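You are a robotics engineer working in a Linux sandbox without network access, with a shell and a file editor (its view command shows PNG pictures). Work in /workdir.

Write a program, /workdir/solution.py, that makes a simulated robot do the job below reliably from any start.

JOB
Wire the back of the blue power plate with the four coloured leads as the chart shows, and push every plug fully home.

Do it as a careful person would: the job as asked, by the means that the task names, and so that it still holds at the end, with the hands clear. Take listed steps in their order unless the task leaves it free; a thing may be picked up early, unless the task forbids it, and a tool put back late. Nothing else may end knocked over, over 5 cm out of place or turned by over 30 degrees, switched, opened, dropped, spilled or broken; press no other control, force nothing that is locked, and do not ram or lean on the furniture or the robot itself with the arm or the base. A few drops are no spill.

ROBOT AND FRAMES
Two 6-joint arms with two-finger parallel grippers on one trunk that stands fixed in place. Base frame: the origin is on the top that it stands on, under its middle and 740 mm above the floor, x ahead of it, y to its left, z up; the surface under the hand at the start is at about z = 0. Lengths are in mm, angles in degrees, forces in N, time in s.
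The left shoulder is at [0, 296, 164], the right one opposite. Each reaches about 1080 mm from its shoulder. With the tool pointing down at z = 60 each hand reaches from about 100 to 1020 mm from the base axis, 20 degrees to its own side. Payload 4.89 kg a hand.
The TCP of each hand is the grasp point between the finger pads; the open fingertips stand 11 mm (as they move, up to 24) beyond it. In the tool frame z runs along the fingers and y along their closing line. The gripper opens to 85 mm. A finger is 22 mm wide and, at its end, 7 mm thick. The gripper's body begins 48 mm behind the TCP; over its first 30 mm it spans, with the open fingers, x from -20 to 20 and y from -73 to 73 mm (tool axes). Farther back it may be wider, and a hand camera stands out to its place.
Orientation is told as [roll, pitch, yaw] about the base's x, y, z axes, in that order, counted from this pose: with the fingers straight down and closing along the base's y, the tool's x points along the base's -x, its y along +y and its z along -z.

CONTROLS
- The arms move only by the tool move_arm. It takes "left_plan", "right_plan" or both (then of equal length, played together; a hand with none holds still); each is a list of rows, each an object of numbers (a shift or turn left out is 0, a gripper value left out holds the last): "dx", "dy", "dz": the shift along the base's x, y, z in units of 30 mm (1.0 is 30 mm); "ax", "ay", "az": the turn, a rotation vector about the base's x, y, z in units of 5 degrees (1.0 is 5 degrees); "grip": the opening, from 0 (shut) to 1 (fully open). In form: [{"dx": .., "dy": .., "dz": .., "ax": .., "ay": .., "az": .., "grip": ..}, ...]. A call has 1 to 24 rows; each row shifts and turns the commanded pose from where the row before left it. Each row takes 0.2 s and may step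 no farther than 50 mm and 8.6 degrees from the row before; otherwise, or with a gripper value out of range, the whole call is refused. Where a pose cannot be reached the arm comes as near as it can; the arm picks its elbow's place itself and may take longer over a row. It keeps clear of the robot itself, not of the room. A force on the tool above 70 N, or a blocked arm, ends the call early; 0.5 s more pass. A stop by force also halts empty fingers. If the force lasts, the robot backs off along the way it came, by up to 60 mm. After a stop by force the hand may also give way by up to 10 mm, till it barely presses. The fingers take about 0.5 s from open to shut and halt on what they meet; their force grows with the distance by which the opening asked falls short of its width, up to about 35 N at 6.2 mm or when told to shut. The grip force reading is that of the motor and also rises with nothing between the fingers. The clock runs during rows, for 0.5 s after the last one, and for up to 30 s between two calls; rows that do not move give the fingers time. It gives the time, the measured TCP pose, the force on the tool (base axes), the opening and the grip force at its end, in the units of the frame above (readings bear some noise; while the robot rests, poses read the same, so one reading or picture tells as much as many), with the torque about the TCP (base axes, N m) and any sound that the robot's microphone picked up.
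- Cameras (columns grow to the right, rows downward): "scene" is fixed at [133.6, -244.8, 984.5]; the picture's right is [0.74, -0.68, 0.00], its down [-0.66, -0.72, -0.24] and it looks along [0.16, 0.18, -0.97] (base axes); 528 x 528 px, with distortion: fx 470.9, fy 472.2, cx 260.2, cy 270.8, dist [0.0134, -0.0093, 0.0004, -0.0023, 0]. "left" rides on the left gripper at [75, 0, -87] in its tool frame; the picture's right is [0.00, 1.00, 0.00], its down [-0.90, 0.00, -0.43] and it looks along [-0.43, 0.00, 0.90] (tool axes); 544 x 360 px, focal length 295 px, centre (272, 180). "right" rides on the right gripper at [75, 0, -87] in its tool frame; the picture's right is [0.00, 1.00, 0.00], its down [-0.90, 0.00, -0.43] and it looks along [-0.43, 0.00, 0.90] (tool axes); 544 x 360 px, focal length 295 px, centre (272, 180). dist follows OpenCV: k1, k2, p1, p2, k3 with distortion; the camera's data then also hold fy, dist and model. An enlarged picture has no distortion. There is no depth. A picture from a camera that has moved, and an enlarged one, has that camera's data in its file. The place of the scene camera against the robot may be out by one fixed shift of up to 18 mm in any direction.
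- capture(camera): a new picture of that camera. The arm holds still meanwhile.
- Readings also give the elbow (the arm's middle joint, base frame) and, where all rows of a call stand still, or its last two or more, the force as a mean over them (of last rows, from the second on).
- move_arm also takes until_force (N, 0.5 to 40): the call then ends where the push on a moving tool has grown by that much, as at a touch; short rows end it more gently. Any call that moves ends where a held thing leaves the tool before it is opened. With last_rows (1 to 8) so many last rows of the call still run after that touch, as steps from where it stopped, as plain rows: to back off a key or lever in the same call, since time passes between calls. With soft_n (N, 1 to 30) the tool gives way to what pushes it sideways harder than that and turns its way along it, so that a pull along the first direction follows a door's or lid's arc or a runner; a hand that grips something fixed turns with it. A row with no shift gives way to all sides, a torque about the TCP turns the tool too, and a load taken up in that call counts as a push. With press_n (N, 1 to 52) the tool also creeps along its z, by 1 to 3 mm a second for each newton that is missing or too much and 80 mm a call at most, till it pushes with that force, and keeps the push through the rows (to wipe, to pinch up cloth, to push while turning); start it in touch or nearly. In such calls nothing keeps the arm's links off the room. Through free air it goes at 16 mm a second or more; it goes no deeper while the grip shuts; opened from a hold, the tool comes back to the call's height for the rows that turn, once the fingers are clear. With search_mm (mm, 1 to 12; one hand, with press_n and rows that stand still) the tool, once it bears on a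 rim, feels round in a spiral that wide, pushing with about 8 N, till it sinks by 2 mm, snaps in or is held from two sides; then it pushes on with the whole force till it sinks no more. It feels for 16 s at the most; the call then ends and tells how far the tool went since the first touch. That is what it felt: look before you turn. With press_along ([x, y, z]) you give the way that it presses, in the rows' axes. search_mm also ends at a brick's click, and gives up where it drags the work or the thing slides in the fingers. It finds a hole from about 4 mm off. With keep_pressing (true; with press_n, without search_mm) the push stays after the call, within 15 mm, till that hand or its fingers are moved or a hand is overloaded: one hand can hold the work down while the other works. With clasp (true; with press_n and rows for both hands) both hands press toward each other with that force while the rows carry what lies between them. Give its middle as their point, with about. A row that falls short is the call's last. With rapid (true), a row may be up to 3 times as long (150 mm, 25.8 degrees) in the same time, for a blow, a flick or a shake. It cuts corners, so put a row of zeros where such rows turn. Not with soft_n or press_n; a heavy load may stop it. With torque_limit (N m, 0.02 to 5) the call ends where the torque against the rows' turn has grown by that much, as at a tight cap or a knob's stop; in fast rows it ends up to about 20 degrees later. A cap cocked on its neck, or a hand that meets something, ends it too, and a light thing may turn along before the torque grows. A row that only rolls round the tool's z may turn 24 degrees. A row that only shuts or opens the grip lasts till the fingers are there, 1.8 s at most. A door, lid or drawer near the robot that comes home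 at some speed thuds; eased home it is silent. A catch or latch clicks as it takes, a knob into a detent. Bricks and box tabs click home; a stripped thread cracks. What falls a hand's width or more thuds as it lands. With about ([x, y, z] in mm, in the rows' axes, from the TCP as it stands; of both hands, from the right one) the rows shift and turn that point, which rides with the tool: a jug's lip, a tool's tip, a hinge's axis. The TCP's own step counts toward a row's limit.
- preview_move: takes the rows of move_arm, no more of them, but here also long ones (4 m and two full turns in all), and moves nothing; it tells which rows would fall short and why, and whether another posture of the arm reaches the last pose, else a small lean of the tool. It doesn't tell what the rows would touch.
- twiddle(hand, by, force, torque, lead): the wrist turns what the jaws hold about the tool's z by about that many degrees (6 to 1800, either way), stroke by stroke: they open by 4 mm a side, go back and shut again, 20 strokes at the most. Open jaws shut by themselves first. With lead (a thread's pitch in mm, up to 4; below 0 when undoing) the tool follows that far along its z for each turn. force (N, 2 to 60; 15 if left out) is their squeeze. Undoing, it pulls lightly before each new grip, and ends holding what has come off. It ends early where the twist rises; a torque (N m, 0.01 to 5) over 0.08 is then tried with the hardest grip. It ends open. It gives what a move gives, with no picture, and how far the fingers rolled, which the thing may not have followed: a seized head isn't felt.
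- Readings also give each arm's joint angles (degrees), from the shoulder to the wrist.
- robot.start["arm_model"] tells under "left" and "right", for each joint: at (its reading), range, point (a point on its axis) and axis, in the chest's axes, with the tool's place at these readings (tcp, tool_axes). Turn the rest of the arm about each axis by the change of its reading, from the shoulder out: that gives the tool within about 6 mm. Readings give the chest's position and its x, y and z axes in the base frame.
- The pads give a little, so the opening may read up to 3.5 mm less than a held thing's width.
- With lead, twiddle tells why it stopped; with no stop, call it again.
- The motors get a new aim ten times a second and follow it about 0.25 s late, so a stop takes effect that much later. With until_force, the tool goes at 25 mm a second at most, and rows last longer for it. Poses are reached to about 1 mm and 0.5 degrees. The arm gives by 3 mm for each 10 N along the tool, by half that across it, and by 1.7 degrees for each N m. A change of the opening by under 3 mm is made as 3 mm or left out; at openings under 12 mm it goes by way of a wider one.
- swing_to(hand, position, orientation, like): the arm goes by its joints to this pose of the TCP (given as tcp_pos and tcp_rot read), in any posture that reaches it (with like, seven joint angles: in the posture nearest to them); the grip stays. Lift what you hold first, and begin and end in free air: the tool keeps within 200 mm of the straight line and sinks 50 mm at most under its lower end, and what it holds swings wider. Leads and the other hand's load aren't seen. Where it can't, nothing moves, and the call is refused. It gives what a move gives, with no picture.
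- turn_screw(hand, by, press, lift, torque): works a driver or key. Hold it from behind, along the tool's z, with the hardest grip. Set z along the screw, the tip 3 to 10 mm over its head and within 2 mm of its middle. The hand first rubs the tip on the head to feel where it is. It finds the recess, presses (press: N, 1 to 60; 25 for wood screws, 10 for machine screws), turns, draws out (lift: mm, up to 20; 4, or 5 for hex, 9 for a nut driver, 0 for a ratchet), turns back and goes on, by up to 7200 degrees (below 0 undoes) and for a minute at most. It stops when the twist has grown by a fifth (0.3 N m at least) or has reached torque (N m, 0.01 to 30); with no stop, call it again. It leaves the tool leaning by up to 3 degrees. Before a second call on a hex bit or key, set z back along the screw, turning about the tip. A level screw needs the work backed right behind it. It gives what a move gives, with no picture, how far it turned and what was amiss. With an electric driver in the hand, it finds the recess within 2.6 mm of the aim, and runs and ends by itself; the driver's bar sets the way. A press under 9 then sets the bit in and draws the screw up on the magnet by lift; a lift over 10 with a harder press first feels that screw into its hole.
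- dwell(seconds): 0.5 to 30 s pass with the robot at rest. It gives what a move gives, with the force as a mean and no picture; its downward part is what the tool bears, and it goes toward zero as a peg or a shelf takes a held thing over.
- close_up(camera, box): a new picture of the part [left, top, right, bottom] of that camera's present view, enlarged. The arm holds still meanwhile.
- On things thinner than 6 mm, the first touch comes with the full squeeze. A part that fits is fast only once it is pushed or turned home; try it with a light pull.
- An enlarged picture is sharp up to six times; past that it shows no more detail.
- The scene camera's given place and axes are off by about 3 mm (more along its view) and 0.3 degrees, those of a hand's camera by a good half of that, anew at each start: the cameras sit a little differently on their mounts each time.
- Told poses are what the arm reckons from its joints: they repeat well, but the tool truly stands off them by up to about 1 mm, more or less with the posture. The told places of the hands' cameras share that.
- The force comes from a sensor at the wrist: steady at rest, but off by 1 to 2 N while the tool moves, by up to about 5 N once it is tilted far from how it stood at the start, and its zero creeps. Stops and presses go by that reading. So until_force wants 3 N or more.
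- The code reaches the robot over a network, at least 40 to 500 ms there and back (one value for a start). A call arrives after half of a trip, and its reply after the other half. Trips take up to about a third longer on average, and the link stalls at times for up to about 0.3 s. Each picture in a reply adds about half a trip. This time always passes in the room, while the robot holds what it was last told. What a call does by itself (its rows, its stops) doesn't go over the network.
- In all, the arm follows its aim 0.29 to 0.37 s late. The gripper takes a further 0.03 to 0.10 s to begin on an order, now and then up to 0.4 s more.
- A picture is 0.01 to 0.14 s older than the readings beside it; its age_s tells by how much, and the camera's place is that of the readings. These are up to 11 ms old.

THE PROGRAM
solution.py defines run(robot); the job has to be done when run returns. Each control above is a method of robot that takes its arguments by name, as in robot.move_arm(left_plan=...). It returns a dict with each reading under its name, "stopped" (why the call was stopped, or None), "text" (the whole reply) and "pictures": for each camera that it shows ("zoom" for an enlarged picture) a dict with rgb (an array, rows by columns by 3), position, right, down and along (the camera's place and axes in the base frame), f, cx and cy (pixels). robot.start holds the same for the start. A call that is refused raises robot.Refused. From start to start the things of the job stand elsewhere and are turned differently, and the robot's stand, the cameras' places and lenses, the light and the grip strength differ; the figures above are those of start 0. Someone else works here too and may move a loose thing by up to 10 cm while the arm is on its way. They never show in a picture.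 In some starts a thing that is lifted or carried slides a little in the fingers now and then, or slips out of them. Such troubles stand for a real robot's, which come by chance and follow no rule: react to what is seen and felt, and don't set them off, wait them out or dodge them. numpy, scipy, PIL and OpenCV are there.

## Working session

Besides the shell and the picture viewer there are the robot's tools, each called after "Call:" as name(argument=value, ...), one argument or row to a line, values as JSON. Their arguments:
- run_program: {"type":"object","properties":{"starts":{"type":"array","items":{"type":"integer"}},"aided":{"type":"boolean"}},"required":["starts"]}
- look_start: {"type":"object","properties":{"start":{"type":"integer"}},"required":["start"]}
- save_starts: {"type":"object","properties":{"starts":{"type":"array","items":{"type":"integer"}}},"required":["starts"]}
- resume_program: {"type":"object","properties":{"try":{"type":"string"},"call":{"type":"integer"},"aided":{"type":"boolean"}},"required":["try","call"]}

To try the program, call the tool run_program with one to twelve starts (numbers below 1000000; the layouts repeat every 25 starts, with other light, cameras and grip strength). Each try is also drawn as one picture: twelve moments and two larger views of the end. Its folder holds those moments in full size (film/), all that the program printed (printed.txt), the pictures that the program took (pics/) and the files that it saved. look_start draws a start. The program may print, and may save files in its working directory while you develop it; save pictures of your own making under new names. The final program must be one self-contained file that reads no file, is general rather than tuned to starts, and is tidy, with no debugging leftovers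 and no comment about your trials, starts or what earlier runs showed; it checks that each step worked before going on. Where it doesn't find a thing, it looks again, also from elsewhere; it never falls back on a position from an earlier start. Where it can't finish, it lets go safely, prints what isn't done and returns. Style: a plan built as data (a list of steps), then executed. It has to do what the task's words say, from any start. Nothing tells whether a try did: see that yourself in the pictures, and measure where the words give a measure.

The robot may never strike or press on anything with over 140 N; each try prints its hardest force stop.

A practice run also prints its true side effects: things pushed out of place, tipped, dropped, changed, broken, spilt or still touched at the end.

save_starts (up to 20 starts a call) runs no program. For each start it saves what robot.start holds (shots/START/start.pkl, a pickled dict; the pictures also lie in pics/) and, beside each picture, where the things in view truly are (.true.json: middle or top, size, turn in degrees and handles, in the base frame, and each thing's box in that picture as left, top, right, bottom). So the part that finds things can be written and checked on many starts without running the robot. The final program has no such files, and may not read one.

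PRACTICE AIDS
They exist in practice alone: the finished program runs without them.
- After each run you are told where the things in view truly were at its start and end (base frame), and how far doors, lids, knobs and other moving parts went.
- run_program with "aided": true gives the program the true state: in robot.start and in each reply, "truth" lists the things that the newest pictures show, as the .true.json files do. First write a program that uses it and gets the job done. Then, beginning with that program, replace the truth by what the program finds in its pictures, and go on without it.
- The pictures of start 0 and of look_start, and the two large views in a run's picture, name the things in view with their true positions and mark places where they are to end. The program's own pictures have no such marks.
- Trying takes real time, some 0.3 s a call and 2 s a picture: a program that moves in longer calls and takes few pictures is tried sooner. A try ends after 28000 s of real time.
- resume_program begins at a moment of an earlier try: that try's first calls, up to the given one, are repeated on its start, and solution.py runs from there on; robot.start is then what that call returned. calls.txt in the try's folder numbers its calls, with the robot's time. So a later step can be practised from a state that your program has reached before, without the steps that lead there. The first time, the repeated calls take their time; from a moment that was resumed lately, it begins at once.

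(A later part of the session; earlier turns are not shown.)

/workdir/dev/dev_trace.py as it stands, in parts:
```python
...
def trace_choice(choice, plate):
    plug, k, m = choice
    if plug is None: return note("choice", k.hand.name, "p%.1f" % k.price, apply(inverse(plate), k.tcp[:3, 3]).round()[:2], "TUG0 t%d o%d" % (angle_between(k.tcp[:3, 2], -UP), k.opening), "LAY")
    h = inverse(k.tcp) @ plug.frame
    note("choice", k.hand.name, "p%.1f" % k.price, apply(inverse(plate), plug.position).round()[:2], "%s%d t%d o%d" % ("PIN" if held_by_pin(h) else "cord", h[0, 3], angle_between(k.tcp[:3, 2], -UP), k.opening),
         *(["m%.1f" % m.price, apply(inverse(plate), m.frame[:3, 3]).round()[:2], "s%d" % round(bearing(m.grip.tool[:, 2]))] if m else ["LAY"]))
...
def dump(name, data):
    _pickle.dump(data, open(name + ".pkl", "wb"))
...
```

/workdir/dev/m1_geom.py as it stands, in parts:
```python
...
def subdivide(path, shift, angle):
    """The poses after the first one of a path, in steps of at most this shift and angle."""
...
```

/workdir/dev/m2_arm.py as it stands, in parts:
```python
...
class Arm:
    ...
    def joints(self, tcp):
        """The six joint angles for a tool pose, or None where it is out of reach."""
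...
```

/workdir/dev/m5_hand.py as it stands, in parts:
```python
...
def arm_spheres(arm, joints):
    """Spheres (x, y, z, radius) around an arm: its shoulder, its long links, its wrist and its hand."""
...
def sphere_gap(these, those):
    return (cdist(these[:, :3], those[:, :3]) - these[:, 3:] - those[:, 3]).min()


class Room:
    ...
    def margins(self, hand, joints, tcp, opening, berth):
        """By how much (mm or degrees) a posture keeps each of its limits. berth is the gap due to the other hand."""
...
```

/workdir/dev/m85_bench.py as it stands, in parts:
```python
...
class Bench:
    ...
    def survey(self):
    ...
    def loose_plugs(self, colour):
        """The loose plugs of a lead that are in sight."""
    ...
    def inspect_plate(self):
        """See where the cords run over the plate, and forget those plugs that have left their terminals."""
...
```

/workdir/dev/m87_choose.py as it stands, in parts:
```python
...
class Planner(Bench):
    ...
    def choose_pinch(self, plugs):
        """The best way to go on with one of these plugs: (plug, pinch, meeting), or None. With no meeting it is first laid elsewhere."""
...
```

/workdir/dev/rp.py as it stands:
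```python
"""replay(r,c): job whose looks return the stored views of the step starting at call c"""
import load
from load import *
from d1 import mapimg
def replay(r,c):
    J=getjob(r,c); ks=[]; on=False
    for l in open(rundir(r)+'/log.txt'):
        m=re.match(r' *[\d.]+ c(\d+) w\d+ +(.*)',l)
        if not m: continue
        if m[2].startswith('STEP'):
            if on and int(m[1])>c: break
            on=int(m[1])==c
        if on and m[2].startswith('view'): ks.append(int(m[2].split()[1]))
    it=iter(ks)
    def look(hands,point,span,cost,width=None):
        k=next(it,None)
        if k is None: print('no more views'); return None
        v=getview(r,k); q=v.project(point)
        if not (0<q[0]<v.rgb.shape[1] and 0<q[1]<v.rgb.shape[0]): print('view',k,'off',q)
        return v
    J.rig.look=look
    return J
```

```bash
cd /workdir/dev; grep -l "leant" ../runs/*/log.txt; grep -h "c10[2-7] " ../runs/031_start209/log.txt ../runs/026_start159/log.txt | cut -c1-250; cat m2_arm.py; cat > q4.py <<'E'
from rp import *
J=replay('031_start209',51); J.survey(); J.inspect_plate(); plugs=J.loose_plugs('yellow')
plug,k,m=J.choose_pinch(plugs); trace_choice((plug,k,m),J.plate); h=k.hand
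pickle.dump([k.tcp]+m.path,open('/tmp/path.pkl','wb'))
for t in subdivide([k.tcp]+m.path,33,5.7):
    j=h.arm.joints(t); s,l,w,p=arm_spheres(h.arm,j)
    print(t[:3,3].round(),j.round(),np.round(list(J.room.margins(h,j,t,4,25))),'palm-sh %d palm-links %d wrist-sh %d wrist-up %d'%(sphere_gap(p,s),sphere_gap(p,l),sphere_gap(w,s),sphere_gap(w,l[:8])))
E
python3 q4.py | grep -v ^spots
```

```text
../runs/014_start4/log.txt
../runs/026_start159/log.txt
../runs/031_start209/log.txt
 114.6 c102 w181    mv r 3 {'until_force': 7} [343.0, -389.9, 25.1] [0.1, 1.9, -18.0] F [-0.6, 0.2, 1.0] [-0.04, -0.1, 0.0] o 22.0
 115.7 c103 w181    mv r 2 {'until_force': 7} [343.5, -389.0, 25.0] [-0.4, 1.9, -18.5] F [-0.2, 0.1, 0.9] [-0.02, -0.04, -0.01] o 22.0
 116.8 c104 w183    mv r 1  [343.5, -389.0, 24.9] [-0.4, 1.9, -18.5] F [-0.1, 0.4, 0.7] [-0.06, -0.03, 0.0] o 4.0
 116.8 c104 w183 pinched [0.33 0.36 0.21] 4.0
 145.2 c105 w235    mv r 24 {'until_force': 9} [367.4, -106.1, 324.9] [-0.1, 36.2, -18.0] F [1.2, 0.7, 0.0] [-0.11, -0.02, 0.08] o 4.0 the right upper arm leant on something, up to 9 N
 152.0 c106 w248    mv r 6 {'until_force': 9} [434.9, 26.1, 323.5] [0.3, 45.0, -17.7] F [1.7, 0.9, 0.0] [-0.14, -0.01, 0.14] o 4.0
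 152.0 c107 w249    view 31 right [440.61  24.8  438.02] [-0.32  0.1  -0.94] 520
 152.0 c107 w249 by pin [31] yellow 0.7 [0.93 0.34 0.33 0.97] d [0.06 0.64 0.06] [-1.37  0.11 -0.42]
 152.0 c107 w249 park [ -60. -125.    6.]
 128.8 c102 w128    mv r 3 {'until_force': 7} [342.5, -389.2, 25.1] [0.1, 2.9, -18.3] F [-0.1, -0.3, 0.3] [0.03, -0.01, 0.01] o 22.0
 130.2 c103 w129    mv r 2 {'until_force': 7} [343.3, -388.5, 24.4] [0.1, 2.9, -18.3] F [0.0, -0.2, 0.8] [-0.01, -0.02, 0.01] o 22.0 stopped in row 2 (right hand): the force on the tool changed by as much as was asked; the commanded pose now lies on 
 131.6 c104 w130    mv r 1  [343.3, -388.5, 24.7] [0.1, 2.9, -18.3] F [0.1, -0.2, 1.4] [-0.02, 0.05, 0.01] o 4.0
 131.6 c104 w130 pinched [0.27 0.72 0.25] 4.0
 141.8 c105 w150    mv r 24 {'until_force': 9} [228.4, -384.7, 172.4] [-0.1, 9.7, -18.2] F [2.1, -1.5, 1.8] [-0.05, 0.07, 0.03] o 4.0 the right upper arm leant on something, up to 9 N stopped in row 8 (right hand): the force on the tool changed by as
 146.5 c106 w161    mv r 19  [343.0, -387.5, 26.5] [0.4, 3.1, -18.7] F [1.1, 1.0, 11.2] [0.04, 0.11, 0.03] o 4.0 the right upper arm leant on something, up to 8 N
 169.8 c107 w211    mv r 18 {'until_force': 11} [549.2, 17.1, 173.7] [0.1, 0.5, -18.7] F [-0.8, -0.2, -0.1] [0.02, -0.13, -0.01] o 4.0
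 169.8 c107 w211 tug 70 1 [-170.  143.  174.] [-170.  143.  174.]

# ---------------------------------------------------------------- arm kinematics

class Arm:
    """One arm in its elbow-up posture, measured from the robot's own arm model."""

    def __init__(self, model, chest):
        point, axis = np.array(model["point"]) + chest, np.array(model["axis"])
        self.base = point[0]
        self.side = float(np.sign(axis[0][2]))
        across = axis[1] * self.side
        self.upper = np.linalg.norm(np.cross(point[3] - point[1], across))
        self.fore = np.linalg.norm(np.cross(point[4] - point[3], across))
        self.offset = float((point[5] - point[0]) @ across)
        self.wrist = abs(float((point[6] - point[5]) @ axis[5]))
        self.tool = abs(float((np.array(model["tcp"]) + chest - point[5]) @ axis[6]))
        self.limits = np.delete(np.array(model["range"]), 2, axis=0)

    def joints(self, tcp):
        """The six joint angles for a tool pose, or None where it is out of reach."""
        x, z = tcp[:3, 0], tcp[:3, 2]
        centre = tcp[:3, 3] - self.tool * z - self.base
        radius = np.hypot(centre[0], centre[1])
        if radius < self.offset + 25:
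            return None
        swing = np.arctan2(centre[1], centre[0]) - self.side * np.arcsin(self.offset / radius)
        out = np.array([np.cos(swing), np.sin(swing), 0.0])
        left = np.array([-out[1], out[0], 0.0])
        lean = float(z @ left)
        if abs(lean) > 0.97:
            return None
        link = (out * -z[2] + UP * (z @ out)) / np.sqrt(1 - lean ** 2)
        reach, rise = (centre - self.wrist * link) @ out, (centre - self.wrist * link)[2]
        bend = (reach ** 2 + rise ** 2 - self.upper ** 2 - self.fore ** 2) / (2 * self.upper * self.fore)
        if abs(bend) > 1:
            return None
        elbow = np.arccos(bend)
        shoulder = np.arctan2(reach, rise) - np.arctan2(self.fore * np.sin(elbow), self.upper + self.fore * bend)
        pitch = shoulder + elbow + np.arctan2(link[2], link @ out)
        roll = np.arctan2(x @ np.cross(z, link), -x @ link)
        return np.degrees([self.side * swing, shoulder, elbow, pitch,
                           np.pi / 2 - self.side * np.arcsin(lean), -self.side * roll])

    def yaw(self, tcp):
        """How far the tool is turned about the vertical at this pose, whole turns included."""
        joints = self.joints(tcp)
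        return 0.0 if joints is None else nearest_turn(bearing(-upright(tcp)[:, 0]), joints[0] - joints[5])

    def links(self, joints):
        """The tool pose and the corners of the arm's chain for these joint angles."""
        swing, shoulder, elbow, pitch, lean, roll = np.radians(joints)
        out = np.array([np.cos(self.side * swing), np.sin(self.side * swing), 0.0])
        left = np.array([-out[1], out[0], 0.0])
        inward = self.side * left
        upper = self.upper * (np.sin(shoulder) * out + np.cos(shoulder) * UP)
        fore = self.fore * (np.sin(shoulder + elbow) * out + np.cos(shoulder + elbow) * UP)
        slope = pitch - shoulder - elbow
        link = np.cos(slope) * out + np.sin(slope) * UP
        z = np.sin(lean) * (np.sin(slope) * out - np.cos(slope) * UP) + np.cos(lean) * inward
        x = -np.cos(roll) * link - self.side * np.sin(roll) * np.cross(z, link)
        wrist = self.base + upper + fore
        centre = wrist + self.offset * inward + self.wrist * link
        corners = np.array([self.base, self.base + self.offset * inward, self.base + upper + self.offset * inward,
                            self.base + upper, wrist, wrist + self.offset * inward, centre])
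        return pose(centre + self.tool * z, np.column_stack([x, np.cross(z, x), z])), corners

choice right p1.5 [275.  31.] PIN23 t1 o22 m2.9 [-150.    0.] s0
[ 344. -388.   55.] [-21. -17. 150. 132.  90.  -3.] [  5.  30. 134. 829.  74. 788.   0. 145.] palm-sh 83 palm-links 144 wrist-sh 92 wrist-up 83
[ 344. -388.   85.] [-21. -22. 147. 124.  90.  -3.] [  8.  60. 164. 816.  75. 783.   0. 122.] palm-sh 85 palm-links 139 wrist-sh 110 wrist-up 102
[ 344. -388.  115.] [-21. -26. 144. 117.  90.  -3.] [ 11.  90. 177. 807.  82. 774.   0. 106.] palm-sh 91 palm-links 138 wrist-sh 130 wrist-up 122
[ 315. -387.  127.] [-24. -32. 145. 109.  90.  -6.] [ 10. 102. 172. 785.  60. 772.   0.  80.] palm-sh 70 palm-links 117 wrist-sh 127 wrist-up 121
[ 286. -386.  139.] [-26. -39. 145. 100.  91.  -8.] [ 10. 114. 165. 761.  42. 771.   0.  59.] palm-sh 52 palm-links 96 wrist-sh 125 wrist-up 122
[ 257. -384.  151.] [-29. -46. 144.  91.  91. -11.] [ 11. 125. 158. 733.  28. 768.   0.  37.] palm-sh 38 palm-links 78 wrist-sh 107 wrist-up 126
[ 228. -383.  164.] [-34. -52. 143.  83.  92. -15.] [ 12. 125. 150. 702.  19. 766.   0.  13.] palm-sh 28 palm-links 63 wrist-sh 91 wrist-up 132
[ 228. -383.  194.] [-33. -50. 138.  78.  93. -15.] [ 17. 156. 152. 709.  25. 758.   0.  17.] palm-sh 35 palm-links 79 wrist-sh 117 wrist-up 149
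[ 228. -383.  221.] [-32. -48. 134.  74.  93. -14.] [ 21. 182. 155. 716.  35. 752.   0.  22.] palm-sh 44 palm-links 95 wrist-sh 140 wrist-up 163
[ 228. -383.  248.] [-32. -46. 129.  70.  93. -13.] [ 26. 209. 157. 723.  48. 747.   0.  25.] palm-sh 58 palm-links 113 wrist-sh 164 wrist-up 178
[ 228. -383.  275.] [-31. -44. 125.  65.  93. -13.] [ 30. 236. 159. 730.  64. 743.   0.  29.] palm-sh 74 palm-links 109 wrist-sh 188 wrist-up 194
[ 228. -383.  301.] [-31. -42. 120.  61.  94. -12.] [ 35. 263. 162. 737.  83. 740.   0.  34.] palm-sh 93 palm-links 105 wrist-sh 212 wrist-up 210
[ 228. -383.  328.] [-31. -40. 115.  57.  94. -12.] [ 40. 290. 164. 745.  90. 738.   0.  41.] palm-sh 114 palm-links 100 wrist-sh 237 wrist-up 228
[ 234. -370.  328.] [-27. -38. 115.  58.  93.  -8.] [ 40. 292. 166. 762.  96. 732.   0.  59.] palm-sh 119 palm-links 105 wrist-sh 241 wrist-up 231
[ 248. -344.  328.] [-19. -34. 113.  58.  90.  -1.] [ 42. 300. 170. 795. 107. 716.   0.  91.] palm-sh 130 palm-links 117 wrist-sh 252 wrist-up 240
[ 261. -317.  327.] [-12. -30. 112.  59.  88.   5.] [ 43. 286. 174. 822. 119. 697.   0. 118.] palm-sh 145 palm-links 128 wrist-sh 266 wrist-up 250
[ 275. -291.  327.] [ -7. -26. 110.  60.  85.  10.] [ 45. 285. 177. 843. 129. 672.   0. 139.] palm-sh 163 palm-links 138 wrist-sh 281 wrist-up 261
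[ 288. -264.  327.] [ -2. -22. 108.  61.  83.  15.] [ 47. 285. 180. 859. 138. 645.   0. 154.] palm-sh 183 palm-links 148 wrist-sh 298 wrist-up 264
[ 302. -238.  327.] [  2. -17. 105.  61.  81.  18.] [ 50. 273. 182. 843. 146. 619.   0. 166.] palm-sh 205 palm-links 156 wrist-sh 316 wrist-up 268
[ 315. -211.  326.] [  6. -13. 102.  62.  79.  21.] [ 53. 249. 184. 817. 153. 594.   0. 175.] palm-sh 228 palm-links 163 wrist-sh 336 wrist-up 272
[ 328. -185.  326.] [ 9. -9. 99. 62. 76. 24.] [ 54. 249. 185. 791. 159. 569.   0. 182.] palm-sh 252 palm-links 169 wrist-sh 357 wrist-up 275
[ 342. -159.  326.] [12. -5. 96. 62. 74. 26.] [ 52. 249. 186. 765. 165. 544.   0. 187.] palm-sh 278 palm-links 174 wrist-sh 379 wrist-up 277
[ 355. -132.  326.] [14. -1. 93. 62. 72. 27.] [ 50. 255. 186. 739. 168. 521.   0. 191.] palm-sh 304 palm-links 178 wrist-sh 401 wrist-up 279
[ 369. -106.  325.] [16.  4. 89. 61. 70. 29.] [ 48. 248. 186. 712. 170. 497.   0. 190.] palm-sh 330 palm-links 179 wrist-sh 424 wrist-up 279
[382. -79. 325.] [18.  8. 85. 60. 69. 30.] [ 47. 248. 186. 686. 171. 470.   0. 190.] palm-sh 357 palm-links 181 wrist-sh 448 wrist-up 279
[396. -53. 325.] [20. 12. 80. 59. 67. 31.] [ 45. 254. 184. 660. 172. 441.   0. 189.] palm-sh 385 palm-links 182 wrist-sh 473 wrist-up 279
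[409. -26. 325.] [22. 16. 75. 57. 65. 32.] [ 43. 248. 183. 634. 173. 413.   0. 188.] palm-sh 413 palm-links 182 wrist-sh 498 wrist-up 279
[423.   0. 324.] [23. 21. 70. 55. 63. 33.] [ 41. 248. 180. 608. 173. 385.   0. 187.] palm-sh 441 palm-links 183 wrist-sh 519 wrist-up 279
[436.  27. 324.] [25. 25. 64. 53. 61. 33.] [ 39. 267. 177. 582. 173. 358.   0. 185.] palm-sh 469 palm-links 182 wrist-sh 541 wrist-up 279
```

```bash
cd /workdir/dev; ls; wc -l m*.py; cat m5_hand.py
```

```text
build.py
d1.py
d2.py
d3.py
d4.py
dev_trace.py
e.py
lg.py
lg.sh
lint.py
load.py
m1_geom.py
m2_arm.py
m3_view.py
m4_plug.py
m5_hand.py
m6_plate.py
m7_survey.py
m80_rig.py
m81_plan.py
m85_bench.py
m87_choose.py
m90_job.py
mv.py
old
ov.py
pr.py
q.py
q1.py
q2.py
q3.py
q4.py
rp.py
se1.py
se2.py
show.py
sp.py
sub.py
sv.py
t1.py
t10.py
t11.py
t12.py
t13.py
t2.py
t3.py
t4.py
t5.py
t6.py
t7.py
t8.py
t9.py
t_kin.py
t_plate0.py
t_plate1.py
t_plug.py
t_plug2.py
tools.py
top.py
tw.py
un.py
un2.py
un3.py
x1.py
x2.py
   159 m1_geom.py
    66 m2_arm.py
   103 m3_view.py
   193 m4_plug.py
   372 m5_hand.py
    82 m6_plate.py
   244 m7_survey.py
    93 m80_rig.py
   194 m81_plan.py
   198 m85_bench.py
   264 m87_choose.py
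   427 m90_job.py
    13 mv.py
  2408 total


# ---------------------------------------------------------------- hands

OPEN = 85.0
FIELD_CORNER, FIELD_SIZE = (-105, -125, -175), (260, 251, 240)      # a box that holds the whole hand, in its tool frame


class Setback(Exception):
    """A step did not work out."""


def finger_reach(opening):
    """How far the fingertips stand beyond the TCP."""
    return 24.0 - 57.0 + np.sqrt(57.0 ** 2 - (opening / 2 - 5.6) ** 2)


def finger_boxes(opening):
    """Boxes around the finger on the tool's +y side, from the pad back to the palm."""
    tip, gap = finger_reach(opening), opening / 2
    return np.array([[(-11, gap, tip - 38), (11, gap + 7.3, tip)],
                     [(-8, gap + 6, tip - 40), (8, gap + 13.5, tip - 6)],
                     [(-14, gap - 2, tip - 50), (14, gap + 26, tip - 37)],
                     [(-15, gap - 2, tip - 64), (15, gap + 38, tip - 47)],
                     [(-19, min(gap, 12), -90), (19, 62, -39 if opening < 45 else -46)],
                     [(-19, min(gap, 12), -90), (19, 74, -52)]])


@functools.cache
def hand_boxes(opening):
    """Boxes around the whole hand in the tool frame, with room to spare that grows away from the fingertips."""
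    finger = finger_boxes(opening) + np.multiply.outer((0.8, 1.2, 3, 3, 4, 4), [[-1], [1]])
    behind = [[(-64, -23, -135), (-30, 23, -73)], [(-40, -40, -130), (40, 40, -75)],
              [(35, -29, -132), (80, 29, -79)], [(80, -29, -125), (114, 29, -68)]]
    return np.vstack([finger, np.sort(finger * [1, -1, 1], axis=1), behind])


@functools.cache
def hand_skin(opening):
    return np.vstack([box_skin(low, high, 8 if high[2] > -30 else 12) for low, high in hand_boxes(opening)])


@functools.cache
def hand_field(opening):
    """The gap to the hand, up to 40 mm, at each mm of a box in its tool frame."""
    field = np.full(FIELD_SIZE, 40, np.int8)
    for box in hand_boxes(opening):
        x, y, z = (np.clip(np.maximum(low - np.arange(size), np.arange(size) - high), -40, 40).round().astype(np.int8)
                   for low, high, size in zip(*(box - FIELD_CORNER), FIELD_SIZE))
        np.minimum(field, np.maximum.outer(np.maximum.outer(x, y), z), out=field)
    return field


def gap_to_hand(tcp, opening, points):
    """How close these points come to a hand at this pose."""
    cells = np.rint(apply(inverse(tcp), points) - FIELD_CORNER).astype(int)
    return float(hand_field(round(opening)).take(np.ravel_multi_index(cells.T, FIELD_SIZE, mode="clip")).min())


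def depths_in_hand(tcp, opening, points):
    """How deep each point lies in or between the fingers at this pose, and how far back from their tips."""
    x, y, z = apply(inverse(tcp), points).T
    back = finger_reach(opening) - z
    return np.min([back, np.interp(back, (37, 47, 95, 100), (11, 19, 20, 42)) - np.abs(x),
                   opening / 2 + np.interp(back, (0, 6, 36, 38, 75), (7, 13, 14, 27, 63)) - np.abs(y)], axis=0), back


def cord_price(tcp, opening, cords):
    """A price for the cord points that lie against or between the fingers at this pose."""
    depth, back = depths_in_hand(tcp, opening, cords)
    return float(ramp(depth, -2.5, 3) @ np.interp(back, (10, 35), (0.4, 0.7)))


class Hand:
    """One arm with its gripper and camera. All hands share one dict of the latest readings."""

    def __init__(self, robot, name, readings):
        self.robot, self.name, self.readings = robot, name, readings
        self.arm = Arm(readings["arm_model"][name], np.array(readings["chest position"]))
        self.offset = np.eye(4)         # takes the poses that this arm tells into the frame that both share
        self.trim = np.eye(4)           # how the camera truly sits on its mount
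        self.cast = np.zeros(2)
        self.partner = None
        self.aim = self.tcp
        self.lens = readings["pictures"][name]
        self.mount = inverse(self.tcp) @ camera_of(self.lens)

    @property
    def tcp(self):
        axes = Rotation.from_euler("xyz", self.readings[self.name + "_tcp_rot"], degrees=True).as_matrix()
        return self.offset @ pose(self.readings[self.name + "_tcp_pos"], axes @ TOOL_DOWN)

    @property
    def joints(self):
        return np.delete(self.readings[self.name + "_joint angles"], 2)

    @property
    def opening(self):
        return self.readings[self.name + "_opening"]

    @property
    def holding(self):
        return self.opening > 0.5

    def rows(self, poses):
        return [dict(zip(("dx", "dy", "dz", "ax", "ay", "az"),
                         map(float, np.concatenate([(end[:3, 3] - start[:3, 3]) / 30, turn_between(start, end) / 5]))))
                for start, end in zip([self.aim] + poses, poses)]

    def send(self, rows, **options):
        reply = self.robot.move_arm(**{self.name + "_plan": rows}, **options)
        self.readings.update(reply)
        trace_move(self, rows, options, reply)  #D
        return reply

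    def follow(self, path, pace=1.0, opening=None, **options):
        """Move through the poses of a path. Returns whether the hand got to its end."""
        steps = subdivide([self.aim] + path, 47 * pace, 8.2 * pace) + [path[-1]]
        if pace > 1:
            options["rapid"] = True
        for first in range(0, len(steps), 24):
            poses = steps[first:first + 24]
            rows = self.rows(poses)
            if opening is not None:
                rows[0]["grip"] = opening / OPEN
            stopped = self.send(rows, **options)["stopped"]
            if stopped or distance(self.tcp[:3, 3], poses[-1][:3, 3]) > 6 * max(pace, 1):
                self.aim = self.tcp
                return False
            self.aim = poses[-1]
        return True

    def creep(self, target, force):
        """Move gently and exactly to a pose close by, unless the push on the tool grows by this force."""
        for _ in range(2):
            if not self.follow([target @ inverse(self.tcp) @ self.aim], 0.2, until_force=force):
                return False
            if distance(apply(self.tcp, 30 * UP), apply(target, 30 * UP)) < 0.6:
                break
        return True

    def press(self, force, **options):
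        """Push straight down. Returns the robot's account of what it felt."""
        reply = self.send([{"dz": 0}] * 5, press_n=force, press_along=[0, 0, -1], **options)
        self.aim = self.tcp
        return reply["text"]

    def can_reach(self, path):
        """Ask the robot itself whether the arm can go along a path."""
        picks = np.unique(np.linspace(len(path) - 1, 0, 24).round().astype(int))
        try:
            reply = self.robot.preview_move(**{self.name + "_plan": self.rows([path[k] for k in picks])})
        except self.robot.Refused:
            return False
        if "every row is in reach" not in reply["text"]: note("PREVIEW", reply["text"])  #D
        return "every row is in reach" in reply["text"]

    def grip(self, opening):
        self.send([{"grip": opening / OPEN}])
        return self.opening

    def picture(self, point=None, width=None):
        """A view from the hand's camera, enlarged to so many mm around a point if one is given."""
        if point is None:
            shot = self.robot.capture(camera=self.name)["pictures"][self.name]
        else:
            whole = View(self.lens["rgb"], self.tcp @ self.mount @ self.trim, self.lens["f"], (self.lens["cx"], self.lens["cy"]))
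            size = np.array(whole.hidden.shape[::-1], float)
            half = size / 2 * np.clip(width * whole.scale(point) / size[1], 1 / 6, 1)
            middle = np.clip(whole.project(point), half, size - half)
            box = [float(edge) for edge in (*(middle - half), *(middle + half))]
            shot = self.robot.close_up(camera=self.name, box=box)["pictures"]["zoom"]
        camera = self.offset @ camera_of(shot) @ self.trim
        view = View(shot["rgb"], camera, shot["f"], (shot["cx"] - 0.5, shot["cy"] - 0.5), self.cast)
        for (low, high), side in itertools.product(finger_boxes(self.opening), (-1, 1)):
            view.paint(view.hidden, apply(self.tcp, box_corners(low - 0.7, high + 0.7) * [1, side, 1]))
        trace_view(self, view, shot)  #D
        return view


# ---------------------------------------------------------------- keeping clear

TALL, LOW = 275.0, 85.0         # heights allowed for standing sheets and for other things on the bench
CRUISE = 150.0                  # the least height at which a hand goes from place to place
SIDE_LIMIT = 670.0              # the arms stay to the right of this y
REST_JOINTS = {"left": (-22, 8, 70, 78, 90, -22), "right": (-80, 8, 70, 78, 90, -50)}
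TRUNK = np.array([(0, 0, 20, 52), (0, 0, 60, 52), (35, 0, 100, 38), (-60, 0, 100, 45)]
                 + [(14 - 0.21 * z, 0, z, 30) for z in range(120, 1000, 40)], float)


def arm_spheres(arm, joints):
    """Spheres (x, y, z, radius) around an arm: its shoulder, its long links, its wrist and its hand."""
    tcp, (base, shoulder, elbow, forearm, wrist, knuckle, centre) = arm.links(joints)
    inward, link = unit(shoulder - base), unit(centre - knuckle)

    def tube(start, end, radius, count):
        return np.column_stack([start + np.outer(np.arange(count) / (count - 1), end - start), np.full(count, radius)])

    hand = np.array([(0, 0, 5, 25), (0, 35, -55, 38), (0, -35, -55, 38), (-10, 0, -105, 48), (79, 0, -100, 30)], float)
    hand[:, :3] = apply(tcp, hand[:, :3])
    return (np.vstack([tube(base - 130 * UP, base + 10 * UP, 68, 4), tube(base + 50 * inward, shoulder + 10 * inward, 64, 3)]),
            np.vstack([tube(shoulder, elbow, 52, 10)[2:], tube(elbow + 10 * inward, forearm, 62, 4), tube(forearm, wrist, 42, 10)[:-2]]),
            np.vstack([tube(forearm, wrist, 42, 10)[-2:], tube(wrist - 15 * inward, knuckle, 43, 5),
                       tube(knuckle - 15 * link, centre, 43, 4), tube(centre - 15 * tcp[:3, 2], centre + 100 * tcp[:3, 2], 43, 4)]),
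            hand)


Stance = namedtuple("Stance", "tcp opening shoulder links wrist palm")


def stance(hand, tcp, opening):
    return Stance(tcp, opening, *arm_spheres(hand.arm, hand.arm.joints(tcp)))


def sphere_gap(these, those):
    return (cdist(these[:, :3], those[:, :3]) - these[:, 3:] - those[:, 3]).min()


class Room:
    """The heights of the things on the bench, and the ways around them for the hand at work."""

    CELL, CORNER = 2.0, np.array([-400.0, -1300.0])

    def __init__(self, hands):
        self.cells = lattice(self.CORNER[0] + self.CELL * np.arange(750), self.CORNER[1] + self.CELL * np.arange(1100), [0])[:, :, 0]
        self.ground = np.where(self.cells[..., 0] > 380, TALL, LOW)
        self.bench = self.ground
        self.rests, self.stances = {}, {}
        for hand in hands:
            self.set_rest(hand, REST_JOINTS[hand.name][0])

    def set_rest(self, hand, swing):
        """Have a hand rest with its arm swung this far round."""
        self.rests[hand] = hand.arm.links((swing, *REST_JOINTS[hand.name][1:]))[0]
        self.stances[hand] = stance(hand, self.rests[hand], OPEN)

    @contextlib.contextmanager
    def standing(self, hand, tcp, opening):
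        """Reckon with a hand at this pose, not at rest, while its partner moves."""
        before, self.stances[hand] = self.stances[hand], stance(hand, tcp, opening)
        try:
            yield
        finally:
            self.stances[hand] = before

    def height(self, points, heights=None):
        index = np.rint((np.asarray(points)[..., :2] - self.CORNER) / self.CELL).astype(int)
        index = np.clip(index, 0, np.array(self.ground.shape) - 1)
        return (self.ground if heights is None else heights)[index[..., 0], index[..., 1]]

    def add_box(self, frame, low, high):
        corners = apply(frame, box_corners(low, high))
        outline = cv2.convexHull(np.rint(8 * (corners[:, 1::-1] - self.CORNER[::-1]) / self.CELL).astype(np.int32))
        inside = cv2.fillConvexPoly(np.zeros(self.ground.shape, np.uint8), outline, 1, shift=3) > 0
        self.ground[inside] = np.maximum(self.ground[inside], corners[:, 2].max())

    def set_bench(self, heights, boxes):
        """Set what stays where it is: a map of heights, and boxes on top of it."""
        self.bench = heights
        self.set_things(boxes)
        self.bench = self.ground

    def without_patch(self, point):
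        """The map of what stays, less the small patch of it, if any, that covers this point."""
        patches = cv2.connectedComponents((self.bench > 0).astype(np.uint8))[1]
        patch = patches == self.height(point, patches)
        return np.where(patch, 0, self.bench) if patch.sum() * self.CELL ** 2 < 7000 else self.bench

    def set_things(self, boxes):
        """Replace the loose things on the bench by these boxes."""
        self.ground = self.bench.copy()
        for box in boxes:
            self.add_box(*box)

    def margins(self, hand, joints, tcp, opening, berth):
        """By how much (mm or degrees) a posture keeps each of its limits. berth is the gap due to the other hand."""
        skin, limits, other = apply(tcp, hand_skin(round(opening))), hand.arm.limits, self.stances[hand.partner]
        yield min((joints - limits[:, 0]).min() - 6, (limits[:, 1] - joints).min() - 6,
                  joints[2] - 22, 155 - joints[2], 68 - abs(joints[4] - 90))
        yield max(-9.0, (skin[:, 2] - self.height(skin)).min())
        shoulder, links, wrist, palm = arm_spheres(hand.arm, joints)
        moving, whole = np.vstack([links, wrist]), np.vstack([links, wrist, palm])
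        shell = (moving[:, None, :3] + (moving[:, None, 3:] + 20) * BALL).reshape(-1, 3)
        yield (shell[:, 2] - self.height(shell)).min()
        yield SIDE_LIMIT - max(shell[:, 1].max(), palm[:, 1].max() + 40)
        yield min(sphere_gap(palm, np.vstack([shoulder, links])), sphere_gap(wrist, np.vstack([shoulder, links[:8]]))) - 10
        yield min(sphere_gap(palm, other.wrist), sphere_gap(wrist, np.vstack([other.wrist, other.palm]))) - 40
        yield gap_to_hand(other.tcp, other.opening, skin) - berth if sphere_gap(palm, other.palm) < 80 else 0
        yield min(sphere_gap(whole, TRUNK) - 25, sphere_gap(whole, np.vstack([other.shoulder, other.links])) - 60,
                  sphere_gap(links, np.vstack([other.wrist, other.palm])) - 60)

    def strain(self, hand, tcp, opening, berth=25):
        """A price for a pose that grows as the arm nears its limits; infinite if it cannot stand there clear of everything."""
        joints = hand.arm.joints(tcp)
        for margin in [-1] if joints is None else self.margins(hand, joints, tcp, opening, berth):
            if margin < 0:
                return np.inf
        return 2 * (ramp(joints[2], 138, 155) + ramp(joints[2], 45, 22) + ramp(abs(joints[4] - 90), 48, 68)
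                    + ramp(abs(joints[5]), 145, 170) + ramp(abs(joints[3] - 90), 70, 130) + ramp(margin, 70, 0))

    def passable(self, hand, path, opening, berth=25):
        """Whether a path is clear. If it begins too close to something, it must not come any closer."""
        last = hand.arm.joints(path[0])
        if last is None:
            return False
        least = [0 if margin >= 0 else margin - 0.5 for margin in self.margins(hand, last, path[0], opening, berth)]
        for step in subdivide(path, 22, 7):
            joints = hand.arm.joints(step)
            if joints is None or np.abs(joints - last).max() > 40:
                return False
            for k, margin in enumerate(self.margins(hand, joints, step, opening, berth)):
                if margin < least[k]:
                    return False
                least[k] = min(0, max(least[k], margin - 0.5))
            last = joints
        return True

    def body(self, hand, joints):
        """Spheres around the trunk and the arms, as far as they can block the view of a hand's camera."""
        other = self.stances[hand.partner]
        return np.vstack([TRUNK, other.shoulder, other.links, other.wrist, *arm_spheres(hand.arm, joints)[:3]])

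    def in_sight(self, hand, joints, eye, point):
        spheres = self.body(hand, joints)
        line = point + np.outer(np.linspace(0.15, 1, 30), eye - point)
        return bool(np.all(gap_to_segment(spheres[:, :3], eye, point) > spheres[:, 3] + 18) and np.all(line[:, 2] > self.height(line)))

    def exits(self, hand, tcp, opening):
        """Clear ways from a pose up to where the hand is over all cords."""
        for back, part, level in itertools.product((0, 70), (0, 1, 0.5), (CRUISE, 260, 380, 125)):
            out = tcp @ pose(-back * UP)
            high = raised(out, level)
            way = [tcp, out, raised(out, min(110, out[2, 3] + 50)), blend(high, upright(high), part)]
            if self.passable(hand, way, opening):
                yield way

    def swing(self, hand, start, end, opening):
        """The poses on a clear way over all cords with the joints turning evenly; empty if there is none."""
        path = joint_path(hand.arm, start, end)
        return path if path and min(tcp[2, 3] for tcp in path) > 120 and self.passable(hand, [start] + path, opening) else []

    def routes(self, hand, start, end, opening):
        """Clear paths between two poses: first direct ones, then ways that are grown from both ends till two meet."""
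        exits = [self.exits(hand, tcp, opening) for tcp in (start, end)]
        trees, dice = ([], []), np.random.default_rng(0)
        for side in (0, 1) * 200:
            way = next(exits[side], None)
            if way is None and trees[side]:
                way = trees[side][dice.integers(len(trees[side]))]
                tcp = hand.arm.links(hand.arm.joints(way[-1]) + dice.normal(0, (18, 10, 10, 20, 20, 30)))[0]
                leg = self.swing(hand, way[-1], shifted(tcp, 90 * UP), opening)
                way = way + leg if leg else None
            if way is not None:
                trees[side].append(way)
                for other in sorted(trees[1 - side], key=lambda other: distance(*map(hand.arm.joints, (way[-1], other[-1]))))[:2]:
                    leg = self.swing(hand, way[-1], other[-1], opening)
                    if leg:
                        yield without_repeats((way + leg + other[::-1])[::-1 if side else 1])
                        break


def joint_path(arm, start, end):
    """Poses from one pose to another with the joints turning evenly; empty if one is out of reach."""
    first, last = arm.joints(start), arm.joints(end)
    if first is None or last is None:
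        return []
    count = 1 + int(np.abs(last - first).max() / 14)
    return [arm.links(first + (last - first) * (k + 1) / count)[0] for k in range(count)]


def without_repeats(path):
    return [end for start, end in zip(path, path[1:]) if not np.allclose(start, end, atol=1e-3)] or path[-1:]
```

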